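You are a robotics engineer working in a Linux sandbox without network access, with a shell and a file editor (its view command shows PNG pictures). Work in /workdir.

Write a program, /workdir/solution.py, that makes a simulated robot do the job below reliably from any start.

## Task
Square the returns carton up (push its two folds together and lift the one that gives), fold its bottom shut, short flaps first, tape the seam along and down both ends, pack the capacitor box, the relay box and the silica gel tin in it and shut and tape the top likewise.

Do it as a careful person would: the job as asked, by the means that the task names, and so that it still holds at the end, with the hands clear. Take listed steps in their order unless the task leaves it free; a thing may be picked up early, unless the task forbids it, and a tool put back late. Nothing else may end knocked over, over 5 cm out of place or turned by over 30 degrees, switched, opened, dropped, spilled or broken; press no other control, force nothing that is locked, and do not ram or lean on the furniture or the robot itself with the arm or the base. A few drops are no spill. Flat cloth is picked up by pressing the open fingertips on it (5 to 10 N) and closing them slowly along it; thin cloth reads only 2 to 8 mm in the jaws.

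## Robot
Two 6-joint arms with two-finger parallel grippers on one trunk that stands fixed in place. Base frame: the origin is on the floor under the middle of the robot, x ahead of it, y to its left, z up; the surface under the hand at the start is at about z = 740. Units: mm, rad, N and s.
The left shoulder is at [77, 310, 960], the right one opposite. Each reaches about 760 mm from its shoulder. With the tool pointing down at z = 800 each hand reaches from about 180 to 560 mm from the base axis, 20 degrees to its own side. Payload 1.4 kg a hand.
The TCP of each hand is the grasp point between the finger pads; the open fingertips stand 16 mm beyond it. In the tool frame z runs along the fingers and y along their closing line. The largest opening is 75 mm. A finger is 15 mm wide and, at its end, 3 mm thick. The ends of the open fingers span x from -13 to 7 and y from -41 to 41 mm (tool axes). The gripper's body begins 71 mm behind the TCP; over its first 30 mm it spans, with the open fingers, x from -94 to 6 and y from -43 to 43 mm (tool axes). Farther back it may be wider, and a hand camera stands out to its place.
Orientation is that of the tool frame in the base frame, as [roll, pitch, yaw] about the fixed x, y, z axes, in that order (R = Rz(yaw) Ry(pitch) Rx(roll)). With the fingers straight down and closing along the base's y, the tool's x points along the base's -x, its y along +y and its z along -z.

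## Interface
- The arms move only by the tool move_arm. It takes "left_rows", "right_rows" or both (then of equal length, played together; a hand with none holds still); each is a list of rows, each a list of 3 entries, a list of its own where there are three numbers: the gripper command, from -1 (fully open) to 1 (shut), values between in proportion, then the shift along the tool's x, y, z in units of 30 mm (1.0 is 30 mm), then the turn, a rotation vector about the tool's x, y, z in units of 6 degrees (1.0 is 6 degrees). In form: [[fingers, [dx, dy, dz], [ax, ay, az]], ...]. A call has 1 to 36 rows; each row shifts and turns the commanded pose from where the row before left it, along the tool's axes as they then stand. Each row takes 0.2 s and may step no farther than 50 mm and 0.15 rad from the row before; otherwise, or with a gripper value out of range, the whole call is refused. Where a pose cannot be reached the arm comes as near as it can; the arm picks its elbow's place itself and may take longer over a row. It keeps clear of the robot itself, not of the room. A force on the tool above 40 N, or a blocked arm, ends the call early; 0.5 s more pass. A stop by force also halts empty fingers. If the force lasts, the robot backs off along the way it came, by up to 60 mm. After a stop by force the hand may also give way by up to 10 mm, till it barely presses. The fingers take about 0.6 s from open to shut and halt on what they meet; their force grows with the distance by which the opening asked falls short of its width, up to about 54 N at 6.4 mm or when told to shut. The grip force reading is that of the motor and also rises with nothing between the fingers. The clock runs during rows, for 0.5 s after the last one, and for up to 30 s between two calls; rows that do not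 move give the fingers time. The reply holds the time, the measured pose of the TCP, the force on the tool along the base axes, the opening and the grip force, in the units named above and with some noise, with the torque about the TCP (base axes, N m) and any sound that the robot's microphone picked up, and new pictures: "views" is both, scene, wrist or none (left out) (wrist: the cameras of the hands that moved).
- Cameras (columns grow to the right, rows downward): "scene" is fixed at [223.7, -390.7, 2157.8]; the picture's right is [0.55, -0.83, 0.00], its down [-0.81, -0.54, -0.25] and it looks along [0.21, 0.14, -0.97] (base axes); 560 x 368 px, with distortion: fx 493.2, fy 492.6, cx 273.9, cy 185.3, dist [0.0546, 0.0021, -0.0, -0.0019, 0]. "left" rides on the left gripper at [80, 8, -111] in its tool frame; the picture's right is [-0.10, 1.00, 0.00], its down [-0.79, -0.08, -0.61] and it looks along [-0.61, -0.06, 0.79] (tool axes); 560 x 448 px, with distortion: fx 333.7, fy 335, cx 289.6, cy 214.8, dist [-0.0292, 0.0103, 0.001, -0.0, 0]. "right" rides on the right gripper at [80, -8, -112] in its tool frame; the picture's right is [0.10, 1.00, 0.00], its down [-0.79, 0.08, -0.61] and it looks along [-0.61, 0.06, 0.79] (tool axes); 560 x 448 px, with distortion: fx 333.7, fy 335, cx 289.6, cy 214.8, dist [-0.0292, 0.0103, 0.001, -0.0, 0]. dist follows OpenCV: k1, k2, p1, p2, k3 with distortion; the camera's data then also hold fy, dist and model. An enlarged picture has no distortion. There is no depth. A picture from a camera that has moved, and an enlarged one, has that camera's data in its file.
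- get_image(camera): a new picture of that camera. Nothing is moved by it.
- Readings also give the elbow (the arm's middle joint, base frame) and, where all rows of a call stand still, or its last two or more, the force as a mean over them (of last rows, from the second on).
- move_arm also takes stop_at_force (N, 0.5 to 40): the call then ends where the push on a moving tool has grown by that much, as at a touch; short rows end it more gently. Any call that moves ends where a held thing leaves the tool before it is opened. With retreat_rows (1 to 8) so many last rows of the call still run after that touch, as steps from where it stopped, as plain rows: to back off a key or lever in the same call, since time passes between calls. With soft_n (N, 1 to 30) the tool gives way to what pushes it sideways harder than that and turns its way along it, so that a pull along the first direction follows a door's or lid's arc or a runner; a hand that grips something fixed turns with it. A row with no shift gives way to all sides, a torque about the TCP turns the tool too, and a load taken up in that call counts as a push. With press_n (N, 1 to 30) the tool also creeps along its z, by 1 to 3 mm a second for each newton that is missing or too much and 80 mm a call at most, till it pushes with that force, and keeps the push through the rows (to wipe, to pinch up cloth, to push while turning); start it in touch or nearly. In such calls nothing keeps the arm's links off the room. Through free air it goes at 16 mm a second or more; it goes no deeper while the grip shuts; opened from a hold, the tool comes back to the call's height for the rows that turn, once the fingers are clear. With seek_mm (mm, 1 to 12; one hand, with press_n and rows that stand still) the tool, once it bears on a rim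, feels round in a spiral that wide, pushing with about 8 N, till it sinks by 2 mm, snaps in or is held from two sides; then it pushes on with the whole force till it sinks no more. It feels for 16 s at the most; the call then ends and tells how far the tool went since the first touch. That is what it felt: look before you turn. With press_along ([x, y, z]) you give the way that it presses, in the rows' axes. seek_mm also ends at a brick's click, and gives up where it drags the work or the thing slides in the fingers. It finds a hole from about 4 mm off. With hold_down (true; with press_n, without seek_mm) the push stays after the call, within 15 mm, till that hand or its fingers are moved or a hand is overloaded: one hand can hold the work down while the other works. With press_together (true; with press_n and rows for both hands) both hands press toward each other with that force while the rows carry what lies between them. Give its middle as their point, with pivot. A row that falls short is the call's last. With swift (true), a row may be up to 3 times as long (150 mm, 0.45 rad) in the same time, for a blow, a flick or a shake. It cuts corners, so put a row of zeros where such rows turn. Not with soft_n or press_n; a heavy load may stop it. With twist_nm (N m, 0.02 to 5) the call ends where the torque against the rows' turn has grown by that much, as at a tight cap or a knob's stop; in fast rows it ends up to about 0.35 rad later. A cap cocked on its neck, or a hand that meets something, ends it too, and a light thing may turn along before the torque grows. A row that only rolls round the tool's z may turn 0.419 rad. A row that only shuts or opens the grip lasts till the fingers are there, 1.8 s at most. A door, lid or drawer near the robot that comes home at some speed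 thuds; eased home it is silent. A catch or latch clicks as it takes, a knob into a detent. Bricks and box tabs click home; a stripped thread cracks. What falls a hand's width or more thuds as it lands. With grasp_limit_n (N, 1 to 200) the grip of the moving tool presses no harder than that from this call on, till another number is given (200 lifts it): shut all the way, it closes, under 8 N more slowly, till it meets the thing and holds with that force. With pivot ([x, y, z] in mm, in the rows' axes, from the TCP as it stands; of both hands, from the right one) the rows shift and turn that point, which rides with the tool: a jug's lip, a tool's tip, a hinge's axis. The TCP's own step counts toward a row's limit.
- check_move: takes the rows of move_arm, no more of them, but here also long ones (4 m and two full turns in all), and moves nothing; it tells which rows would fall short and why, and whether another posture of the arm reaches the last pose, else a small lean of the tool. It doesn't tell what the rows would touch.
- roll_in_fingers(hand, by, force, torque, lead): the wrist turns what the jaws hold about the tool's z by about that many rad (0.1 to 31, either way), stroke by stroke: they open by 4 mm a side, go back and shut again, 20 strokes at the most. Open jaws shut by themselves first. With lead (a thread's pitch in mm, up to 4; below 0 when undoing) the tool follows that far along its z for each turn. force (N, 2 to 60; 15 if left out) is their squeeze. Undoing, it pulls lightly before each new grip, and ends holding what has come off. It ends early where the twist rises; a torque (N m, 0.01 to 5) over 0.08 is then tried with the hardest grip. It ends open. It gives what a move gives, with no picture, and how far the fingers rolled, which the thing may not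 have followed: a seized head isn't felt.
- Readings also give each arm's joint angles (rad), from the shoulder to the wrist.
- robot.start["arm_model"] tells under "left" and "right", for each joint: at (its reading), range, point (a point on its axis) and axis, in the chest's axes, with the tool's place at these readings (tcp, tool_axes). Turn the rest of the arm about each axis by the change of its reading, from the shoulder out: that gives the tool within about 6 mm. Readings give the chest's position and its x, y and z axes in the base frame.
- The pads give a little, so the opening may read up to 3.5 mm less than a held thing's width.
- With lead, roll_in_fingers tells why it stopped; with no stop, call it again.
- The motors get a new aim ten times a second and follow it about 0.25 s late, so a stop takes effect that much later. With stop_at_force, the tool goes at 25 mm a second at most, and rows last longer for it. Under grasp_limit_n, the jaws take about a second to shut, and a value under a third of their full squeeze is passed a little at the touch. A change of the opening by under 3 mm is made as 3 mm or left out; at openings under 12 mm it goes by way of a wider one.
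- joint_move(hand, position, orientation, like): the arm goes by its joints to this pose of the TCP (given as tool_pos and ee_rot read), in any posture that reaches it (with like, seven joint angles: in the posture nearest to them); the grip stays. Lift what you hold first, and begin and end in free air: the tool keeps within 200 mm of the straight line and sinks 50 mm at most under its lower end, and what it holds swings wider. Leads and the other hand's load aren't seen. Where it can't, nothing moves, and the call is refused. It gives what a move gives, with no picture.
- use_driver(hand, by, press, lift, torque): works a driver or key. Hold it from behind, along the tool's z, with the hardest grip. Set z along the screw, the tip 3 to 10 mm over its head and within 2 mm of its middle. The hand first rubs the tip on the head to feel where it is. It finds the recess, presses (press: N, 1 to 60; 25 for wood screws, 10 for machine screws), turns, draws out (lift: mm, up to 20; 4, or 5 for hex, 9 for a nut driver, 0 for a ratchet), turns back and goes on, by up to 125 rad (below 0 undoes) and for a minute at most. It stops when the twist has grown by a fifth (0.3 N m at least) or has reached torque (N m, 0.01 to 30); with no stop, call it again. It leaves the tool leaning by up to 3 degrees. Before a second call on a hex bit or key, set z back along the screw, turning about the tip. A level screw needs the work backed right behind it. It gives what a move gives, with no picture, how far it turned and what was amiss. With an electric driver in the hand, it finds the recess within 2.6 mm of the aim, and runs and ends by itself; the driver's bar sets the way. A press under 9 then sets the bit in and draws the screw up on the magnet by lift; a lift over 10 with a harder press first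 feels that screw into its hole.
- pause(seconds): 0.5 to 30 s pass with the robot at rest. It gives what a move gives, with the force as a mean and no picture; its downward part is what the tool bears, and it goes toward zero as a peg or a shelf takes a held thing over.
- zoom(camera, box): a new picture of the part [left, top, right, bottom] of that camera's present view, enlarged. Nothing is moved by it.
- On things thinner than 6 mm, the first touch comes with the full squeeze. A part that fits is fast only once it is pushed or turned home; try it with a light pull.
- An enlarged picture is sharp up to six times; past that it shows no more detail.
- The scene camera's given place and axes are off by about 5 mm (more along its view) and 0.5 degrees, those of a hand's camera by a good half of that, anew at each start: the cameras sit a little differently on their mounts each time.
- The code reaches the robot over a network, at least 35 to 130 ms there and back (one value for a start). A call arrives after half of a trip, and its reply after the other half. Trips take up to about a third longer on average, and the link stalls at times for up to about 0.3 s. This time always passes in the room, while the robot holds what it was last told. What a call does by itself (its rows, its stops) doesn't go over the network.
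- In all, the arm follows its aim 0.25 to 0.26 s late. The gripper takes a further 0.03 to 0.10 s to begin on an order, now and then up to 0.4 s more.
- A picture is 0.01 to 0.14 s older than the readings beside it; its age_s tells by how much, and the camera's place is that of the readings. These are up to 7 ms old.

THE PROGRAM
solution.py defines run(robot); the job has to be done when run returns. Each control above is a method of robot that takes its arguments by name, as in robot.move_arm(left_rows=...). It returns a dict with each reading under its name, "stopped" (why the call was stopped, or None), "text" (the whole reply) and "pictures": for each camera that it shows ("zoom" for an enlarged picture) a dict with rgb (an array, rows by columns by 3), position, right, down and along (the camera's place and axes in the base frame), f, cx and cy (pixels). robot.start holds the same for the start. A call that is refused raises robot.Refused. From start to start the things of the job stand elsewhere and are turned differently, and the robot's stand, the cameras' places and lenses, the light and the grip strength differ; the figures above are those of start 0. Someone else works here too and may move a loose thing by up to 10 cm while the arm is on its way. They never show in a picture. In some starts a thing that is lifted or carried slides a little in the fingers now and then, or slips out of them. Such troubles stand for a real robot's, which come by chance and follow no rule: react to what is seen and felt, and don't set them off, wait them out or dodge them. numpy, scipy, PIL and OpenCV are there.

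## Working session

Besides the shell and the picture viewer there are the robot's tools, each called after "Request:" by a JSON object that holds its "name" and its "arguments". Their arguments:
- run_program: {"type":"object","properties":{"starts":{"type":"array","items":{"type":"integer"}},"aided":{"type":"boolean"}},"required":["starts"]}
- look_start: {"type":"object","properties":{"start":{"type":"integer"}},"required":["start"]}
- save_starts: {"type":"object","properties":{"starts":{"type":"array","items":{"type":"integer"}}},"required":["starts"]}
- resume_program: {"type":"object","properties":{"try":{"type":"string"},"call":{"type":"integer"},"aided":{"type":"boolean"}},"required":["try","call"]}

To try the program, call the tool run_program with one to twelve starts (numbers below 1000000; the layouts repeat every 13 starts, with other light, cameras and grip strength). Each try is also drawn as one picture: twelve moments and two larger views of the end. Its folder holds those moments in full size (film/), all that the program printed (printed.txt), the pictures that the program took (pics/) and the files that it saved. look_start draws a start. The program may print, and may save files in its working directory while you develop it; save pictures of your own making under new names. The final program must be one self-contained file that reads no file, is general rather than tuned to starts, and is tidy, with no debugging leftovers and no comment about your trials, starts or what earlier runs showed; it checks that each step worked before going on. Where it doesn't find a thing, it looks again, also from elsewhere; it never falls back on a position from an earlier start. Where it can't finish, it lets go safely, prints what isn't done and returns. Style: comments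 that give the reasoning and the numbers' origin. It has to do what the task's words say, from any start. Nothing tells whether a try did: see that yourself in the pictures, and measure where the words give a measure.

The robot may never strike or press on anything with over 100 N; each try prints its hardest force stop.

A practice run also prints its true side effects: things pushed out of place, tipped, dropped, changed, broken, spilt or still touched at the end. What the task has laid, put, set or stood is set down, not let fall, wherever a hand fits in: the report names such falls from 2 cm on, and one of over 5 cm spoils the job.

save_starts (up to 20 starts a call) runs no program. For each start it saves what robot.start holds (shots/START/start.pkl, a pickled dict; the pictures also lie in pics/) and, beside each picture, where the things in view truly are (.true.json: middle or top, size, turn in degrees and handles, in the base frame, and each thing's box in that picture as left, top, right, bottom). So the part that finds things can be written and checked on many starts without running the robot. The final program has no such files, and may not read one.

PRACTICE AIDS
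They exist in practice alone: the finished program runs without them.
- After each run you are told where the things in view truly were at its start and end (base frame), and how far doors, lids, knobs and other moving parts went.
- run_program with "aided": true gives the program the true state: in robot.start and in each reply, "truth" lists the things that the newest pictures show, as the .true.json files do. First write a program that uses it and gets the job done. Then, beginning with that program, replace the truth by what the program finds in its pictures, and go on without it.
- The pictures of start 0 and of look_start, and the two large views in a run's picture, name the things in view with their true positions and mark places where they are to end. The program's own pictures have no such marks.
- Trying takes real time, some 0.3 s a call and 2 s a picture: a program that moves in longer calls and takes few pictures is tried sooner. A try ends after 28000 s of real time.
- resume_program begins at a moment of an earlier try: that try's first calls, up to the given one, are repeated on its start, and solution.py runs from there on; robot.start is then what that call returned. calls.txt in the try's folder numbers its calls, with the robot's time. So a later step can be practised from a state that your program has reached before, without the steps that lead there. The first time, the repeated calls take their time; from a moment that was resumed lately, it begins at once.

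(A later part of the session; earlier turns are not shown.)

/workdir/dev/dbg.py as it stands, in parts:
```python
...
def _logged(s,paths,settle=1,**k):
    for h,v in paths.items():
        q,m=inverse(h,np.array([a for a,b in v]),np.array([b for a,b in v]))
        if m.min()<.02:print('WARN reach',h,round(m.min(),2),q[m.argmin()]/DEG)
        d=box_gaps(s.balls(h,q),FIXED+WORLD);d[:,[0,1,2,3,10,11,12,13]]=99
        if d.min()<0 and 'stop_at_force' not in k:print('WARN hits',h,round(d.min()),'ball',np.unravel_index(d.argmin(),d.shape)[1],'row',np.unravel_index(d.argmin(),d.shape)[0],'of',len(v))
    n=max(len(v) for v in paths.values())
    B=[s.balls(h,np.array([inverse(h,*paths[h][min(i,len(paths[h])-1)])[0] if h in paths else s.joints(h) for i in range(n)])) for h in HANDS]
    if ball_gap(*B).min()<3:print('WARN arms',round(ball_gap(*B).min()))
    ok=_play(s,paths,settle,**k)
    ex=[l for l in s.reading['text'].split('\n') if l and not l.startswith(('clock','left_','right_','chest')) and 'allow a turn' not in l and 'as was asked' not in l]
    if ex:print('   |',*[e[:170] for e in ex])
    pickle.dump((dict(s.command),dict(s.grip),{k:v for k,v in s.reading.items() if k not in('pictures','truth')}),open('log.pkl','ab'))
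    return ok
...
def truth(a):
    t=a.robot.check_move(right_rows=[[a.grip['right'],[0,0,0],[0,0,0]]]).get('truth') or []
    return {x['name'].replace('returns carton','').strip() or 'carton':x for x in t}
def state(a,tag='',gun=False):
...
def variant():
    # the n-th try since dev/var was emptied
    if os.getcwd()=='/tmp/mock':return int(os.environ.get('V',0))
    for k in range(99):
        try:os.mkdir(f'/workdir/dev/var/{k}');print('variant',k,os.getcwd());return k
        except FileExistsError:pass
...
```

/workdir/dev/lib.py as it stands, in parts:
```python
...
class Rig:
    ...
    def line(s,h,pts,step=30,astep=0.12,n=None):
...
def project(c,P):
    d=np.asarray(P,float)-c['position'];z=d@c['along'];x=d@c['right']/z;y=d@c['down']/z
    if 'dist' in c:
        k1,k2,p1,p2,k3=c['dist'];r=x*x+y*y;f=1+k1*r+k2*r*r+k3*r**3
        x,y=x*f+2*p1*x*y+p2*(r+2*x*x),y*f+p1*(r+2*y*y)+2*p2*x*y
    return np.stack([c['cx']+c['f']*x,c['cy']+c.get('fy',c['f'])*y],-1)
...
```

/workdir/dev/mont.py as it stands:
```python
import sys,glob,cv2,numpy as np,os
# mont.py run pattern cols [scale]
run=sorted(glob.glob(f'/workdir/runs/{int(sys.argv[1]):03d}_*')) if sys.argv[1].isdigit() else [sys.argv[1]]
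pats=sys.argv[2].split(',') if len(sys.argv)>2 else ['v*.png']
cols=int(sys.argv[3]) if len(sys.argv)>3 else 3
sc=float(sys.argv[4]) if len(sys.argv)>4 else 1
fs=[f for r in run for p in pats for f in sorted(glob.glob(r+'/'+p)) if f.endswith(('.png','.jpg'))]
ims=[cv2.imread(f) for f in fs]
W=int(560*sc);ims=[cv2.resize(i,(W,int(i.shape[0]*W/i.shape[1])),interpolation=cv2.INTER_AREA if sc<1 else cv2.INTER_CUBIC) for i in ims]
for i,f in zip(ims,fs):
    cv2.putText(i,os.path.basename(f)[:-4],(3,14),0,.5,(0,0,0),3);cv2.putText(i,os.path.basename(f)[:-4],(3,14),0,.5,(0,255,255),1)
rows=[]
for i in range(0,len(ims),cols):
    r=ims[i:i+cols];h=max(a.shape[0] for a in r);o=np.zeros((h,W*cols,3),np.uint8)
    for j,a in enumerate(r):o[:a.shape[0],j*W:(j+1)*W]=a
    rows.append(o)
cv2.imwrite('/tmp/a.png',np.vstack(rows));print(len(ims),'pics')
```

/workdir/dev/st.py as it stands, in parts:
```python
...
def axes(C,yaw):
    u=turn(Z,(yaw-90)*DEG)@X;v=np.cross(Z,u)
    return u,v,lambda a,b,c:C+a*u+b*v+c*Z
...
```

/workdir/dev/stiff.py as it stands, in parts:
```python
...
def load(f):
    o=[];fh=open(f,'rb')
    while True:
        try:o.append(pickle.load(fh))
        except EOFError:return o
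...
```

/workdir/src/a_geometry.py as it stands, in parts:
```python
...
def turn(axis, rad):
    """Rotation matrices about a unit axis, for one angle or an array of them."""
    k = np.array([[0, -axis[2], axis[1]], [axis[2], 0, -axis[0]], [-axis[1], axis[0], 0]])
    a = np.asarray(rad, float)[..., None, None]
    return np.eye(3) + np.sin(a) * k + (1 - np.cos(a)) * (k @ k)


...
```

View /tmp/a.png

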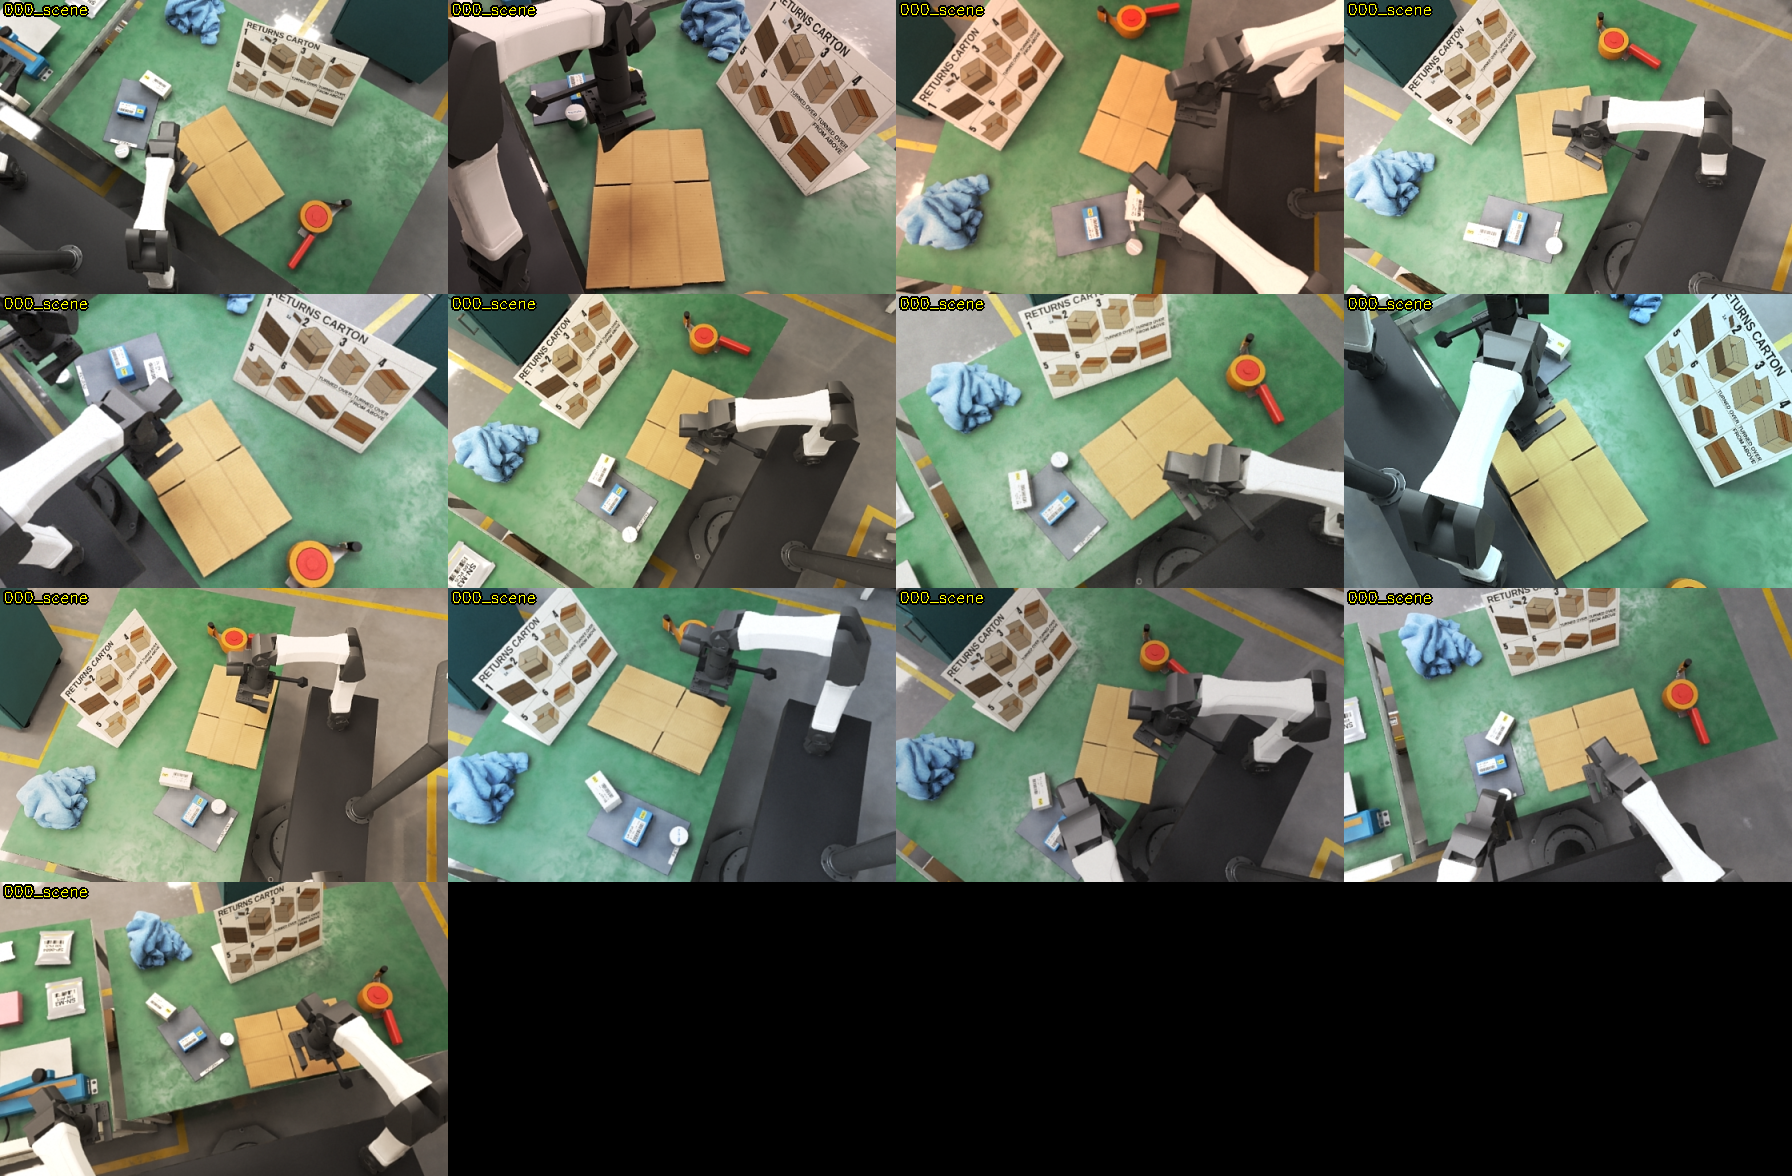

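```bash
cd /workdir; cat runs/033_start6/out.txt | cut -c1-190; echo; cat runs/033_start19/out.txt | cut -c1-190 | head -30; echo; cat runs/038_start6/out.txt | cut -c1-190; python3 - <<'E'
import pickle
p,r=pickle.load(open('/workdir/runs/044_start6/v01_s.pkl','rb'));print({k:(v.shape if k=='rgb' else v) for k,v in p.items()});print(r.keys());print(r['text'])
E
tail -5 runs/044_start6/calls.txt | cut -c1-200
```

```text
variant 1 /workdir/runs/033_start6
   S  ton=[491  -7 742] y-85 t0 LW=2
z {'left': np.float64(1.992952560290405), 'right': np.float64(2.2791313376736753)}
13 t=14 | l [477 122 741] e=[ 1 21 -5] F=[ 0 15 11] | r [ 519 -279  748] e=[  6 -24  -8] F=[ 2 -7 -1]
   2.0 0 [492.0, 7.0, 743.0]
17 t=15 | l [477 121 742] e=[ 2 26 -8] F=[-2 19 11] | r [ 520 -277  754] e=[  9 -34 -12] F=[  3 -11  -2]
   2.0 1 [492.0, 7.0, 745.0]
21 t=17 | l [476 120 742] e=[  4  31 -11] F=[ 0 21 14] | r [ 523 -275  760] e=[ 13 -44 -15] F=[  0 -15   0]
   2.0 2 [493.0, 7.0, 746.0]
26 t=19 | l [476 119 742] e=[  5  38 -16] F=[-1 25 16] | r [ 524 -273  764] e=[ 18 -56 -21] F=[  0 -20   1]
   2.3 2 [493.0, 7.0, 747.0]
31 t=22 | l [475 117 742] e=[  6  43 -20] F=[-1 26 12] | r [ 526 -270  768] e=[ 23 -67 -27] F=[  4 -23   1]
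   9.6 0 [493.0, 6.0, 742.0]
   S  ton=[493   6 742] y-83 t0 LW=10
arc19.5 t=25 | l [472 131 741] e=[-4 10 -1] F=[0 6 7] | r [ 531 -265  787] e=[  7 -23  -5] F=[ 4 -7  0]
   S  ton=[490  14 746] y-82 t2 LW=11
arc58 t=28 | l [472 132 741] e=[-4  4  2] F=[0 4 7] | r [ 521 -210  877] e=[  1 -16   2] F=[ 4 -3  4]
   S  ton=[489  14 742] y-83 t0 LW=50
arc91 t=32 | l [472 132 741] e=[-4  3  2] F=[-4  4  5] | r [ 512 -136  914] e=[  1 -27  12] F=[-4 -7 12]
   S  ton=[490  13 743] y-83 t0 LW=78
arc103 t=33 | l [472 132 741] e=[-4  2  3] F=[0 6 7] | r [506 -86 901] e=[  0 -13   4] F=[ 1 -3  3]
   S  ton=[491   9 743] y-82 t1 LTF=3 LW=100
arc115 t=35 | l [472 132 741] e=[-4  2  3] F=[0 5 5] | r [496 -58 885] e=[ -5 -16  -1] F=[-1 -5  1]
   S  ton=[491 -18 748] y-84 t3 LTF=4 LW=122
   S off ton=[490 -15 742] y-84 t0 LW=103
   S off ton=[490 -15 742] y-84 t0 LW=103

variant 0 /workdir/runs/033_start19
   S  ton=[491  -7 742] y-85 t0 LW=2
z {'left': np.float64(2.389805140171916), 'right': np.float64(3.9001717268258744)}
13 t=12 | l [477 119 742] e=[ 2 18 -5] F=[ 1 12  9] | r [ 519 -283  746] e=[  4 -26  -1] F=[ 4 -8 -1]
   2.0 0 [490.0, 3.0, 742.0]
17 t=14 | l [477 118 742] e=[ 3 23 -9] F=[-2 15  8] | r [ 519 -282  753] e=[  6 -38   0] F=[  4 -14  -1]
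   2.0 1 [490.0, 3.0, 744.0]
21 t=16 | l [476 117 742] e=[  4  28 -12] F=[ 1 18 10] | r [ 520 -280  757] e=[  8 -49  -1] F=[  2 -17   0]
   6.6 0 [490.0, 3.0, 742.0]
   S  ton=[490   3 742] y-85 t0 LW=7
arc19.5 t=19 | l [475 128 741] e=[-1 10 -2] F=[-3  8  8] | r [ 516 -271  787] e=[  2 -23   1] F=[ 4 -8  0]
   S  ton=[487  11 746] y-85 t2 LW=12
arc58 t=22 | l [475 129 741] e=[-2  4  1] F=[-1  6  5] | r [ 510 -213  876] e=[  0 -15   2] F=[ 2 -5  2]
   S  ton=[486  10 742] y-85 t0 LW=52
arc91 t=25 | l [475 129 741] e=[-2  3  2] F=[1 5 7] | r [ 504 -136  913] e=[  1 -24  11] F=[-4 -6 12]
   S  ton=[487   9 743] y-85 t0 LW=80
arc103 t=27 | l [475 129 741] e=[-3  3  2] F=[0 5 6] | r [501 -86 899] e=[ 1 -9  2] F=[-2 -4  1]
   S  ton=[489   1 744] y-85 t1 LW=103
arc115 t=29 | l [475 129 741] e=[-2  3  2] F=[-2  3  4] | r [492 -60 885] e=[ -4 -16  -1] F=[-3 -8 -1]
   S  ton=[486 -21 749] y-87 t3 LW=122
   S off ton=[487 -22 761] y-87 t3 LW=115
   S off ton=[487 -22 761] y-87 t3 LW=115

   S  ton=[491 -18 748] y-84 t3 LTF=4 LW=122
   S r off ton=[489 -18 742] y-85 t0 LW=70
   S l off ton=[489 -18 742] y-85 t0 LW=70
   S  ton=[489 -18 742] y-85 t0 LW=70
in t=140 | r [388 -79 902] e=[ 0 -1 -2] F=[0 0 1] w=48.8
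   S  ton=[489 -18 742] y-85 t0 LW=68
pinch t=144 | r [391 -80 912] e=[ 3 -1  7] F=[ 1  0 -1] w=3.1
   S  KBF=-11 ton=[481  10 744] y-85 t2 FTF=2 LW=54
12 t=146 | r [387 -73 952] e=[ 1  0 -1] F=[ 1  0 -2] w=3.1
   S  KBF=-6 ton=[449   9 770] y-84 t12 FTF=3 LW=55
24 t=147 | r [383 -66 991] e=[ 0  1 -1] F=[ 1  0 -2] w=3.1
   S  KBF=-4 ton=[409   2 796] y-84 t23 FTF=3 LW=59
36 t=149 | r [ 380  -59 1018] e=[ 0  2 -2] F=[0 0 0] w=3.1
   S  KBF=-4 ton=[367  -4 819] y-84 t34 LW=62
48 t=150 | r [ 376  -55 1032] e=[ 0  1 -1] F=[ 0 -1 -2] w=3.1
   S  KBF=-3 ton=[328  -8 838] y-84 t45 LW=64
58 t=151 | r [ 375  -54 1035] e=[ 0  2 -1] F=[-1  0 -2] w=3.1
   S  KBF=-3 ton=[301  -9 851] y-84 t53 LW=64
68 t=153 | r [ 426  -48 1029] e=[1 3 0] F=[-2 -1 -2] w=3.1
   S  ton=[321  -8 862] y-84 t63 LW=66
78 t=155 | r [ 476  -43 1014] e=[1 4 2] F=[-3 -2 -2] w=3.1
   S  KBF=3 ton=[344  -7 870] y-84 t74 LW=68
87 t=156 | r [517 -41 992] e=[-1  2  1] F=[-1 -1  2] w=3.1
   S  KBF=12 ton=[369  -5 876] y-84 t84 FTF=2 LW=67 RBF=-2
   S open ton=[357  -4 876] y-85 t90 LW=67
   S off ton=[357  -4 876] y-85 t90 LW=67
[435.8 -30.1 740. ] 5.0
0 t=166 | l [407  97 984] e=[-1  3  0] F=[-1  2  0] | r [ 466 -155  983] e=[ 1 -1  0] F=[ 3 -1  3]
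   S  ton=[353 -31 876] y-86 t90 LBF=6 LW=86 RBF=4
15 t=167 | l [409  81 982] e=[-1  4  0] F=[-1  3  0] | r [ 466 -142  982] e=[ 2 -4  0] F=[-2 -2  1]
   S  ton=[355 -41 876] y-86 t90 LBF=10 LW=92 RBF=11
30 t=169 | l [408  75 973] e=[-3 14 -3] F=[-3  6  0] | r [ 463 -134  974] e=[  1 -13  -2] F=[-2 -5  0]
   S  ton=[355 -41 876] y-86 t90 LBF=16 LW=93 RBF=16
60 t=171 | l [413  50 953] e=[-1 14  0] F=[1 5 6] | r [ 461 -108  953] e=[  1 -11   0] F=[ 0 -5  5]
   S  ton=[357 -43 876] y-86 t90 FBF=-2 LBF=51 LW=94 RBF=56
90 t=173 | l [410  34 923] e=[-4  8  2] F=[1 4 5] | r [463 -90 923] e=[ 5 -4  3] F=[ 0 -2  5]
   S  ton=[357 -45 876] y-83 t90 FBF=-2 LBF=99 LW=92 RBF=104
125 t=176 | l [417  25 888] e=[  4 -10   5] F=[ 0 -2  3] | r [460 -89 884] e=[1 7 1] F=[1 2 2]
   S  ton=[356 -46 876] y-83 t90 LBF=130 LW=88 RBF=130
20 t=181 | l [411  72 980] e=[ 0  0 -1] F=[3 0 1] | r [ 462 -132  979] e=[-1  0 -2] F=[-5 -1 -2]
   S  ton=[356 -46 876] y-84 t90 LBF=69 LW=88 RBF=81
   S  ton=[356 -46 876] y-84 t90 LBF=69 LW=88 RBF=81
{'position': array([ 332.3,  166. , 1838.8]), 'right': array([-0.5429, -0.8398,  0.    ]), 'down': array([-0.8117,  0.5248, -0.2565]), 'along': array([ 0.2154, -0.1393, -0.9665]), 'f': 1433.2, 'cx': -125.0, 'cy': 312.1, 'age_s': 0.117, 'rgb': (369, 560, 3)}
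dict_keys(['stopped', 'text', 'clock', 'left_tool_pos', 'left_ee_rot', 'left_wrist_force', 'left_mean force', 'left_ft_torque', 'left_grip_width', 'left_gripper_force', 'left_joint angles', 'left_elbow', 'right_tool_pos', 'right_ee_rot', 'right_wrist_force', 'right_mean force', 'right_ft_torque', 'right_grip_width', 'right_gripper_force', 'right_joint angles', 'right_elbow', "right joints allow a turn about the tool's z of", 'chest position', 'chest axes', 'heard', 'truth'])
clock: 348.3
left_tool_pos: [458.3, -41.0, 939.8]
left_ee_rot: [2.99, 1.093, 1.557]
left_wrist_force: [0.6, 0.8, 14.0]
left_mean force: [0.26, -0.23, 12.76]
left_ft_torque: [-0.14, 0.08, -0.01]
left_grip_width: 74.9
left_gripper_force: 0.1
left_joint angles: [0.522, 0.473, 0.0, 1.719, 0.063, 0.806, -0.592]
left_elbow: [182.0, 230.0, 1194.9]
right_tool_pos: [467.6, -267.1, 1162.7]
right_ee_rot: [-1.592, 1.391, -1.506]
right_wrist_force: [0.8, -0.8, -5.0]
right_mean force: [0.32, -0.1, -5.52]
right_ft_torque: [0.11, -0.02, 0.02]
right_grip_width: 21.8
right_gripper_force: 60.4
right_joint angles: [0.11, -0.401, 0.0, 2.197, -0.22, 1.595, -0.18]
right_elbow: [-23.0, -309.2, 1202.9]
right joints allow a turn about the tool's z of: [2.094, -1.745]
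chest position: [-0.3, 0.2, 960.0]
chest axes: [[1.0, 0.0, 0.0001], [0.0, 1.0, 0.0], [-0.0001, 0.0, 1.0]]
heard: rip
178 356.2 s zoom
179 359.0 s move_arm
180 359.1 s check_move
181 359.2 s zoom
182 359.3 s get_image
```

```bash
cd /workdir; cat > /tmp/c.py <<'E'
import sys;sys.path.insert(0,'/workdir/dev')
from dbg import *
import json
for s in range(13):
    st=pickle.load(open(f'shots/{s}/start.pkl','rb'));c=st['pictures']['scene']
    t=json.load(open(f'shots/{s}/pics/000_scene.true.json'));t=t['things'] if isinstance(t,dict) else t
    t={x['name']:x for x in t}
    im=c['rgb'].astype(float)+4;ab=np.stack([np.log(im[...,0]/im[...,1]),np.log(im[...,2]/im[...,1]),np.log(im[...,1])],-1)
    def samp(P):
        u=np.round(project(c,P)).astype(int).reshape(-1,2);ok=(u[:,0]>=0)&(u[:,0]<560)&(u[:,1]>=0)&(u[:,1]<im.shape[0]);return ab[u[ok,1],u[ok,0]]
    g=np.stack(np.meshgrid(np.arange(350,650,5),np.arange(-700,450,5),[740]),-1);m=samp(g);m=m[(m[:,0]<-.12)&(m[:,1]<0.05)&(m[:,2]>4)]
    C=vec(*t['returns carton']['centre']);M=turn(Z,t['returns carton']['yaw']*DEG)
    k=samp(C+np.stack(np.meshgrid(np.arange(-110,280,5),np.arange(-125,125,5),[8]),-1)@M.T);k=k[k[:,1]<-.25];k=k[k[:,0]>-.1]
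    f=lambda v:str(np.round(100*np.percentile(v,[5,50,95],axis=0).T).astype(int).tolist()).replace(' ','')
    print(s,'mat',f(m),'card',f(k))
E
python3 /tmp/c.py
```

```text
0 mat [[-43,-35,-17],[-31,-28,-15],[453,497,526]] card [[17,20,23],[-49,-46,-40],[508,521,528]]
1 mat [[-34,-26,-18],[-30,-26,-21],[467,490,503]] card [[24,29,41],[-48,-45,-40],[470,505,515]]
2 mat [[-40,-24,-13],[-50,-42,-32],[436,480,509]] card [[33,36,38],[-58,-55,-48],[506,516,523]]
3 mat [[-49,-34,-13],[-41,-33,-15],[474,511,537]] card [[13,15,17],[-40,-35,-29],[529,537,542]]
4 mat [[-43,-35,-21],[-25,-18,-10],[485,518,531]] card [[11,14,21],[-42,-33,-28],[512,534,538]]
5 mat [[-50,-27,-13],[-46,-34,-22],[457,508,527]] card [[15,18,20],[-53,-49,-40],[512,526,531]]
6 mat [[-57,-44,-15],[-41,-35,-14],[468,491,529]] card [[9,12,14],[-44,-39,-33],[523,530,535]]
7 mat [[-57,-49,-14],[-24,-19,3],[450,518,536]] card [[-3,2,11],[-42,-39,-34],[504,533,542]]
8 mat [[-42,-30,-13],[-46,-36,-22],[490,515,528]] card [[14,16,22],[-50,-39,-34],[476,532,536]]
9 mat [[-60,-47,-24],[-29,-21,-6],[467,505,526]] card [[9,11,14],[-35,-30,-27],[516,528,532]]
10 mat [[-50,-35,-18],[-33,-24,-11],[448,486,509]] card [[16,18,21],[-42,-39,-34],[497,506,511]]Traceback (most recent call last):
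  File "/tmp/c.py", line 12, in <module>
    C=vec(*t['returns carton']['centre']);M=turn(Z,t['returns carton']['yaw']*DEG)
           ~^^^^^^^^^^^^^^^^^^
KeyError: 'returns carton'
```

Request:
{"name": "save_starts", "arguments": {"starts": [13,14,15,16,17,18,19,20,21,22,23,24,25,26,27,28,29,30,31,32]}}

```text
shots/13: start.pkl, pics/000_scene.true.json, pics/000_right.true.json, pics/000_left.true.json
shots/14: start.pkl, pics/000_scene.true.json, pics/000_right.true.json, pics/000_left.true.json
shots/15: start.pkl, pics/000_scene.true.json, pics/000_right.true.json, pics/000_left.true.json
shots/16: start.pkl, pics/000_scene.true.json, pics/000_right.true.json, pics/000_left.true.json
shots/17: start.pkl, pics/000_scene.true.json, pics/000_right.true.json, pics/000_left.true.json
shots/18: start.pkl, pics/000_scene.true.json, pics/000_right.true.json, pics/000_left.true.json
shots/19: start.pkl, pics/000_scene.true.json, pics/000_right.true.json, pics/000_left.true.json
shots/20: start.pkl, pics/000_scene.true.json, pics/000_right.true.json, pics/000_left.true.json
shots/21: start.pkl, pics/000_scene.true.json, pics/000_right.true.json, pics/000_left.true.json
shots/22: start.pkl, pics/000_scene.true.json, pics/000_right.true.json, pics/000_left.true.json
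shots/23: start.pkl, pics/000_scene.true.json, pics/000_right.true.json, pics/000_left.true.json
shots/24: start.pkl, pics/000_scene.true.json, pics/000_right.true.json, pics/000_left.true.json
shots/25: start.pkl, pics/000_scene.true.json, pics/000_right.true.json, pics/000_left.true.json
shots/26: start.pkl, pics/000_scene.true.json, pics/000_right.true.json, pics/000_left.true.json
shots/27: start.pkl, pics/000_scene.true.json, pics/000_right.true.json, pics/000_left.true.json
shots/28: start.pkl, pics/000_scene.true.json, pics/000_right.true.json, pics/000_left.true.json
shots/29: start.pkl, pics/000_scene.true.json, pics/000_right.true.json, pics/000_left.true.json
shots/30: start.pkl, pics/000_scene.true.json, pics/000_right.true.json, pics/000_left.true.json
shots/31: start.pkl, pics/000_scene.true.json, pics/000_right.true.json, pics/000_left.true.json
shots/32: start.pkl, pics/000_scene.true.json, pics/000_right.true.json, pics/000_left.true.json
```

```bash
cd /workdir; python3 dev/mont.py shots '1[3-9]/pics/000_scene.png,2[0-9]/pics/000_scene.png,3[0-2]/pics/000_scene.png' 5 0.62
```

```text
20 pics
```

View /tmp/a.png

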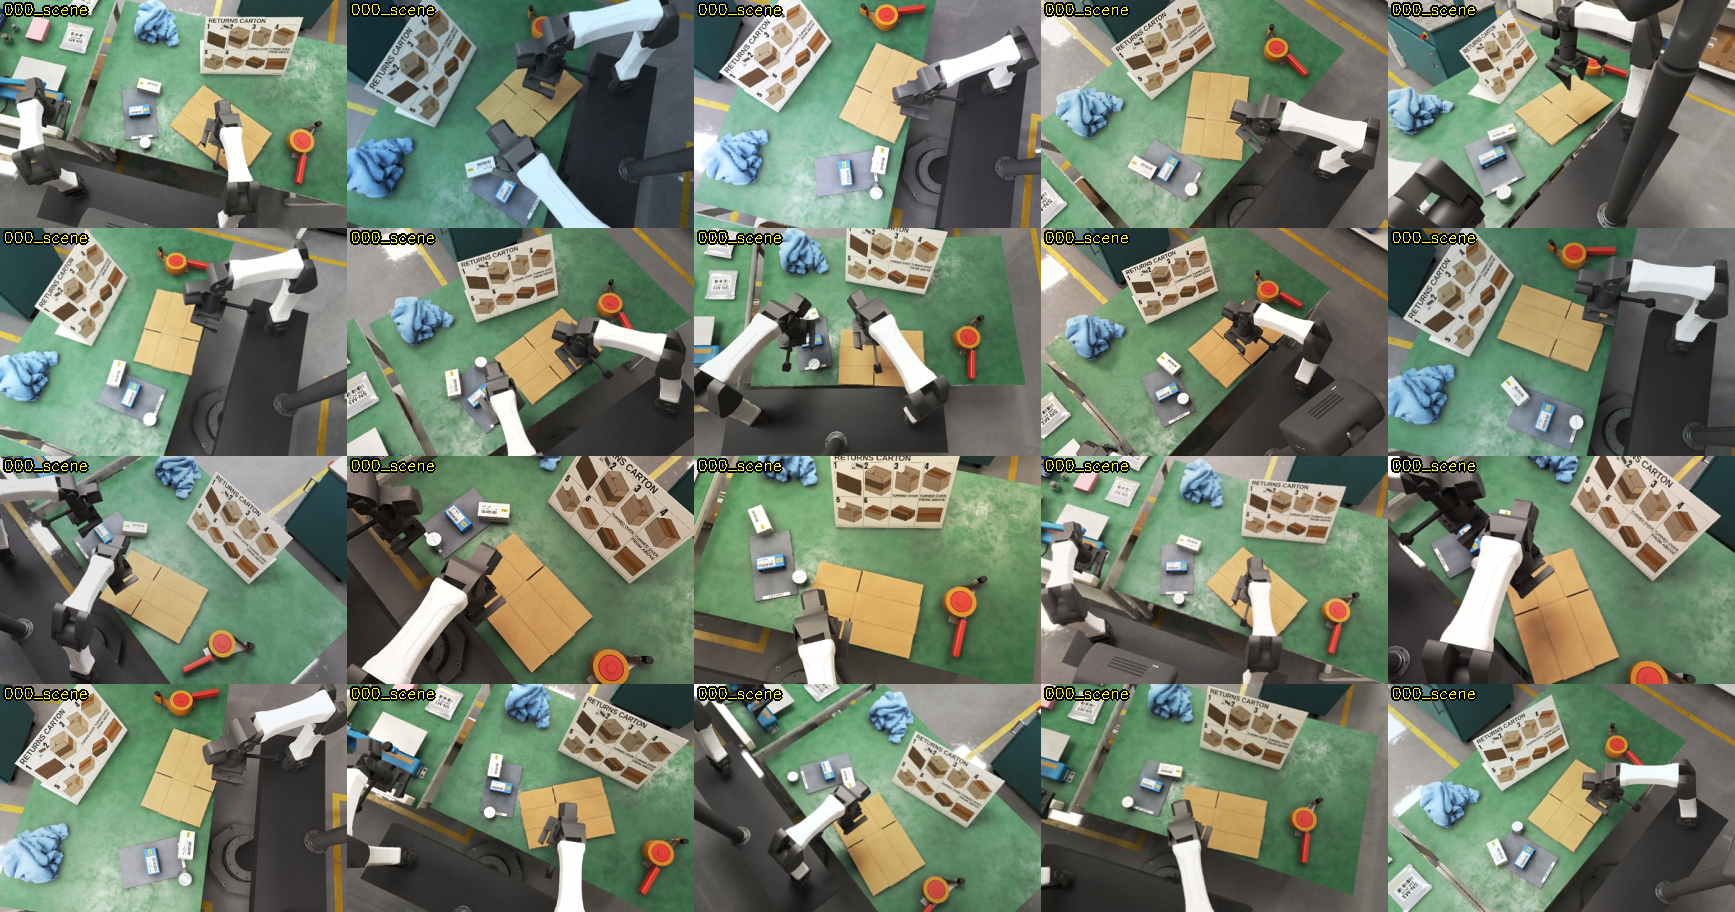

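```bash
cd /workdir; cat > /tmp/c.py <<'E'
import sys;sys.path.insert(0,'/workdir/dev')
from dbg import *
import json
def tr(s):
    t=json.load(open(f'shots/{s}/pics/000_scene.true.json'));t=t['things'] if isinstance(t,dict) else t
    return {x['name']:x for x in t}
for s in range(33):
    st=pickle.load(open(f'shots/{s}/start.pkl','rb'));c=st['pictures']['scene']
    t=tr(s)
    hh,ww=c['rgb'].shape[:2]
    def vis(P):
        u=project(c,vec(*P));return int(0<u[0]<ww and 0<u[1]<hh)
    g=t.get('red tape gun',{});k=t.get('returns carton',{})
    print(s,s%13,np.round(c['position']).astype(int),c['rgb'].shape[:2],round(c['f']),'k1',c['dist'][0],'vis',*[vis(P) for P in((330,-450,740),(600,-450,740),(330,-450,930),(600,-450,930),(330,350,740),(720,330,740),(300,-700,740),(650,-700,740))],k.get('centre'),k.get('yaw'),g.get('centre'),g.get('yaw'))
E
python3 /tmp/c.py
```

```text
0 0 [ 224 -391 2158] (368, 560) 493 k1 0.0546 vis 1 1 1 1 1 1 1 1 [520.0, -148.0, 742.0] -115.0 None None
1 1 [ 178 -630 1532] (368, 560) 490 k1 0.0546 vis 0 1 1 1 1 1 0 0 [414.0, -127.0, 742.0] -115.0 None None
2 2 [ 481  146 1738] (368, 560) 366 k1 0.0546 vis 1 1 1 1 0 1 1 0 [487.0, -145.0, 742.0] -102.0 None None
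3 3 [ 325  105 1863] (368, 560) 417 k1 0.0546 vis 1 1 1 1 0 1 1 1 [476.0, -154.0, 742.0] -54.0 None None
4 4 [ 319 -508 1768] (368, 560) 472 k1 0.0546 vis 1 1 1 1 1 0 0 1 [429.0, -274.0, 742.0] -98.0 None None
5 5 [ 323  121 1856] (368, 560) 379 k1 0.0546 vis 1 1 1 1 0 1 1 1 [468.0, -130.0, 742.0] -85.0 None None
6 6 [ 332  166 1839] (368, 560) 446 k1 0.0546 vis 1 1 1 1 1 1 0 1 [491.0, -7.0, 742.0] -85.0 None None
7 7 [ 211 -359 1732] (368, 560) 466 k1 0.0546 vis 1 1 1 1 1 0 0 1 [315.0, -110.0, 742.0] -92.0 None None
8 8 [ 324  416 2120] (368, 560) 493 k1 0.0546 vis 1 1 1 1 0 1 1 1 [435.0, -225.0, 742.0] -92.0 None None
9 9 [ 316  250 1804] (368, 560) 449 k1 0.0546 vis 1 1 1 1 0 0 1 1 [453.0, -290.0, 742.0] -6.0 [504.0, -667.0, 769.0] 16.0
10 10 [ 284  124 1777] (368, 560) 374 k1 0.0546 vis 1 1 1 1 0 1 1 1 [425.0, -95.0, 742.0] -68.0 None None
11 11 [ 429  -93 1778] (368, 560) 356 k1 0.0546 vis 1 1 1 1 1 1 1 1 None None None None
12 12 [ 220  109 1858] (368, 560) 385 k1 0.0546 vis 1 1 1 1 1 1 1 1 [480.0, -142.0, 742.0] -91.0 None None
13 0 [  82  -84 2166] (368, 560) 493 k1 0.0546 vis 1 1 1 1 1 1 1 1 None None None None
14 1 [ 311  201 1702] (368, 560) 376 k1 0.0546 vis 1 1 1 1 0 1 1 0 [414.0, -127.0, 742.0] -115.0 None None
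15 2 [ 466  169 1881] (368, 560) 421 k1 0.0546 vis 1 1 1 1 0 1 1 0 [487.0, -145.0, 742.0] -102.0 None None
16 3 [ 305   66 1863] (368, 560) 408 k1 0.0546 vis 1 1 1 1 0 1 1 1 [476.0, -154.0, 742.0] -54.0 None None
17 4 [-101  324 1615] (368, 560) 403 k1 0.0546 vis 1 1 1 1 0 1 1 1 [429.0, -274.0, 742.0] -98.0 None None
18 5 [ 316  302 1816] (368, 560) 402 k1 0.0546 vis 1 1 1 1 0 1 1 1 [468.0, -130.0, 742.0] -85.0 None None
19 6 [ 149  303 2031] (368, 560) 493 k1 0.0546 vis 1 1 1 1 1 1 1 1 [491.0, -7.0, 742.0] -85.0 None None
20 7 [ 152 -111 1763] (368, 560) 339 k1 0.0546 vis 1 1 1 1 1 1 1 1 [315.0, -110.0, 742.0] -92.0 None None
21 8 [  81  236 2122] (368, 560) 493 k1 0.0546 vis 1 1 1 1 0 1 1 1 [435.0, -225.0, 742.0] -92.0 None None
22 9 [ 397  118 1850] (368, 560) 446 k1 0.0546 vis 1 1 1 1 0 0 1 1 [453.0, -290.0, 742.0] -6.0 None None
23 10 [ 250 -520 2070] (368, 560) 493 k1 0.0546 vis 1 1 1 1 1 1 0 1 [425.0, -95.0, 742.0] -68.0 None None
24 11 [ 395 -352 1742] (368, 560) 473 k1 0.0546 vis 0 1 0 1 1 1 0 0 [520.0, -140.0, 742.0] -90.0 None None
25 12 [ 350 -256 1858] (368, 560) 477 k1 0.0546 vis 1 1 1 1 1 1 0 1 None None None None
26 0 [  39 -143 2144] (368, 560) 493 k1 0.0546 vis 1 1 1 1 1 1 1 1 None None None None
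27 1 [ 236 -351 1706] (368, 560) 459 k1 0.0546 vis 1 1 1 1 1 1 0 1 [414.0, -127.0, 742.0] -115.0 None None
28 2 [ 470  242 1861] (368, 560) 433 k1 0.0546 vis 1 1 1 1 0 1 1 0 [487.0, -145.0, 742.0] -102.0 None None
29 3 [ 319  -54 1869] (368, 560) 385 k1 0.0546 vis 1 1 1 1 1 1 1 1 [476.0, -154.0, 742.0] -54.0 None None
30 4 [ 176 -559 2143] (368, 560) 491 k1 0.0546 vis 1 1 1 1 1 1 0 1 [429.0, -274.0, 742.0] -98.0 None None
31 5 [ 321 -212 1836] (368, 560) 369 k1 0.0546 vis 1 1 1 1 1 1 1 1 [468.0, -130.0, 742.0] -85.0 None None
32 6 [ 191  394 2134] (368, 560) 493 k1 0.0546 vis 1 1 1 1 1 1 1 1 [491.0, -7.0, 742.0] -85.0 None None
```

```bash
cd /workdir; cat > src/d_pictures.py <<'E'


# ----------------------------------------------------------------------------- pictures
class View:
    """A picture, freed of distortion, with its camera."""

    def __init__(self, picture):
        self.position = vec(*picture["position"])
        self.axes = np.c_[picture["right"], picture["down"], picture["along"]]
        self.K = vec([picture["f"], 0, picture["cx"]], [0, picture.get("fy", picture["f"]), picture["cy"]], [0, 0, 1])
        self.rgb = np.ascontiguousarray(picture["rgb"])
        if "dist" in picture:
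            self.rgb = cv2.undistort(self.rgb, self.K, vec(*picture["dist"]))
        self.size = vec(*self.rgb.shape[1::-1])

    def pixels(self, points):
        p = (points - self.position) @ self.axes @ self.K.T
        return p[..., :2] / np.maximum(p[..., 2:], 1.0)

    def sees(self, points):
        p = self.pixels(points)
        return ((p >= 0) & (p <= self.size - 1)).all(-1)

    def on_level(self, pixels, z):
        """Where the rays through these pixels meet the level z."""
        rays = np.concatenate([pixels, np.ones_like(pixels[..., :1])], -1) @ np.linalg.inv(self.K).T @ self.axes.T
        return self.position + rays * (z - self.position[2]) / rays[..., 2:]

    def sample(self, image, points):
        p = self.pixels(points).astype(np.float32)
        return cv2.remap(image, p[..., 0], p[..., 1], cv2.INTER_LINEAR)

    def tones(self, blur=0.8):
        """log(red / green), log(blue / green), log(green). A colour cast only shifts these."""
        light = np.log(cv2.GaussianBlur(self.rgb.astype(np.float32), (0, 0), blur) + 4)
        return np.dstack([light[..., 0] - light[..., 1], light[..., 2] - light[..., 1], light[..., 1]])
E
cat > /tmp/c.py <<'E'
import sys;sys.path.insert(0,'/workdir/dev')
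from dbg import *
G=np.stack(np.meshgrid(np.arange(850,150,-4.),np.arange(520,-820,-4.),[TABLE_Z],indexing='ij'),-1)[:,:,0]
out=[];sc=np.zeros((600,600,3),np.uint8)
for s in range(33):
    v=View(pickle.load(open(f'shots/{s}/start.pkl','rb'))['pictures']['scene'])
    T=v.sample(v.tones(),G);ok=v.sees(G);a,b,l=np.moveaxis(T,-1,0)
    reg=ok&(G[...,0]<640)&(G[...,1]>-480)&(G[...,1]<150)
    w=reg&(a-b>.3)&(b<-.1)&(a>-.15)&(a<.6)&(l>4.4)
    ref=np.median(T[w],0)
    for _ in range(3):ref=np.median(T[reg&(np.abs(T-ref)<vec(.1,.1,.4)).all(-1)],0)
    N=T-ref+vec(.17,-.38,0)
    far=ok&(G[...,0]>700)&(G[...,1]<100)&(G[...,1]>-300)&(N[...,0]>-.15)&(N[...,1]>-.25)&(N[...,2]>-.1)
    print(s,np.round(ref,2).tolist(),'leaf',np.round(np.median(N[far],0),2).tolist() if far.any() else None)
    g=np.exp(N[...,2]+5.2);im=np.clip(np.dstack([g*np.exp(N[...,1]),g,g*np.exp(N[...,0])]),0,255).astype(np.uint8);im[~ok]=0;out.append(im)
    n=N[ok][::7];ij=np.clip((n[:,:2]*250+300).astype(int),0,599);sc[ij[:,1],ij[:,0]]=np.maximum(im[ok][::7],40)
out+=[out[0]*0]*2
o=np.vstack([np.hstack(out[i:i+5]) for i in range(0,35,5)])
for k in range(-4,5):cv2.line(sc,(300+k*50,0),(300+k*50,599),(60,60,60) if k else (200,200,200));cv2.line(sc,(0,300+k*50),(599,300+k*50),(60,60,60) if k else (200,200,200))
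cv2.imwrite('/tmp/a.png',o);cv2.imwrite('/tmp/b.png',sc)
E
python3 /tmp/c.py | paste - - -
```

```text
0 [0.20000000298023224, -0.46000000834465027, 5.199999809265137] leaf [0.01, -0.03, 0.09]	1 [0.2800000011920929, -0.4399999976158142, 5.070000171661377] leaf [0.01, -0.03, 0.13]	2 [0.3499999940395355, -0.5400000214576721, 5.170000076293945] leaf [-0.0, -0.01, 0.11]
3 [0.15000000596046448, -0.3400000035762787, 5.369999885559082] leaf [0.08, -0.11, 0.05]	4 [0.12999999523162842, -0.3199999928474426, 5.340000152587891] leaf [0.06, -0.09, 0.06]	5 [0.18000000715255737, -0.49000000953674316, 5.260000228881836] leaf [0.04, -0.01, 0.13]
6 [0.11999999731779099, -0.38999998569488525, 5.289999961853027] leaf [0.06, -0.06, 0.11]	7 [0.019999999552965164, -0.3799999952316284, 5.329999923706055] leaf [0.0, 0.02, 0.17]	8 [0.15000000596046448, -0.38999998569488525, 5.320000171661377] leaf [0.08, -0.08, 0.09]
9 [0.10999999940395355, -0.30000001192092896, 5.28000020980835] leaf [0.05, -0.09, 0.14]	10 [0.18000000715255737, -0.38999998569488525, 5.059999942779541] leaf [0.02, -0.05, 0.11]	11 [0.15000000596046448, -0.3700000047683716, 5.230000019073486] leaf [0.01, -0.06, 0.07]
12 [0.25, -0.5299999713897705, 5.159999847412109] leaf [0.0, -0.01, 0.06]	13 [0.14000000059604645, -0.4000000059604645, 5.289999961853027] leaf [0.04, -0.07, 0.06]	14 [0.05999999865889549, -0.3400000035762787, 5.090000152587891] leaf [0.01, -0.02, 0.11]
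15 [0.11999999731779099, -0.27000001072883606, 5.349999904632568] leaf [0.06, -0.11, 0.1]	16 [0.1599999964237213, -0.41999998688697815, 5.230000019073486] leaf [0.05, -0.05, 0.09]	17 [0.11999999731779099, -0.3499999940395355, 5.309999942779541] leaf [0.06, -0.08, 0.09]
18 [0.12999999523162842, -0.3499999940395355, 5.320000171661377] leaf [0.05, -0.08, 0.08]	19 [0.1899999976158142, -0.4399999976158142, 5.179999828338623] leaf [0.01, -0.03, 0.12]	20 [0.17000000178813934, -0.44999998807907104, 5.179999828338623] leaf [0.01, 0.01, 0.21]
21 [0.23999999463558197, -0.5, 5.150000095367432] leaf [-0.01, 0.01, 0.16]	22 [0.15000000596046448, -0.4000000059604645, 5.110000133514404] leaf [0.01, -0.02, 0.17]	23 [0.12999999523162842, -0.33000001311302185, 5.21999979019165] leaf [0.05, -0.1, 0.07]
24 [0.25999999046325684, -0.5099999904632568, 5.070000171661377] leaf [-0.01, -0.01, 0.06]	25 [0.2199999988079071, -0.5299999713897705, 5.199999809265137] leaf [0.01, -0.0, 0.11]	26 [0.1599999964237213, -0.38999998569488525, 5.260000228881836] leaf [0.06, -0.07, 0.05]
27 [0.25, -0.44999998807907104, 5.110000133514404] leaf [-0.01, -0.01, 0.22]	28 [0.12999999523162842, -0.3799999952316284, 5.28000020980835] leaf [0.05, -0.04, 0.11]	29 [0.20999999344348907, -0.47999998927116394, 5.170000076293945] leaf [-0.0, -0.01, 0.07]
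30 [0.1599999964237213, -0.44999998807907104, 5.179999828338623] leaf [0.03, -0.01, 0.17]	31 [0.20999999344348907, -0.5, 5.099999904632568] leaf [-0.0, -0.01, 0.12]	32 [0.12999999523162842, -0.41999998688697815, 5.25] leaf [0.04, -0.02, 0.11]
```

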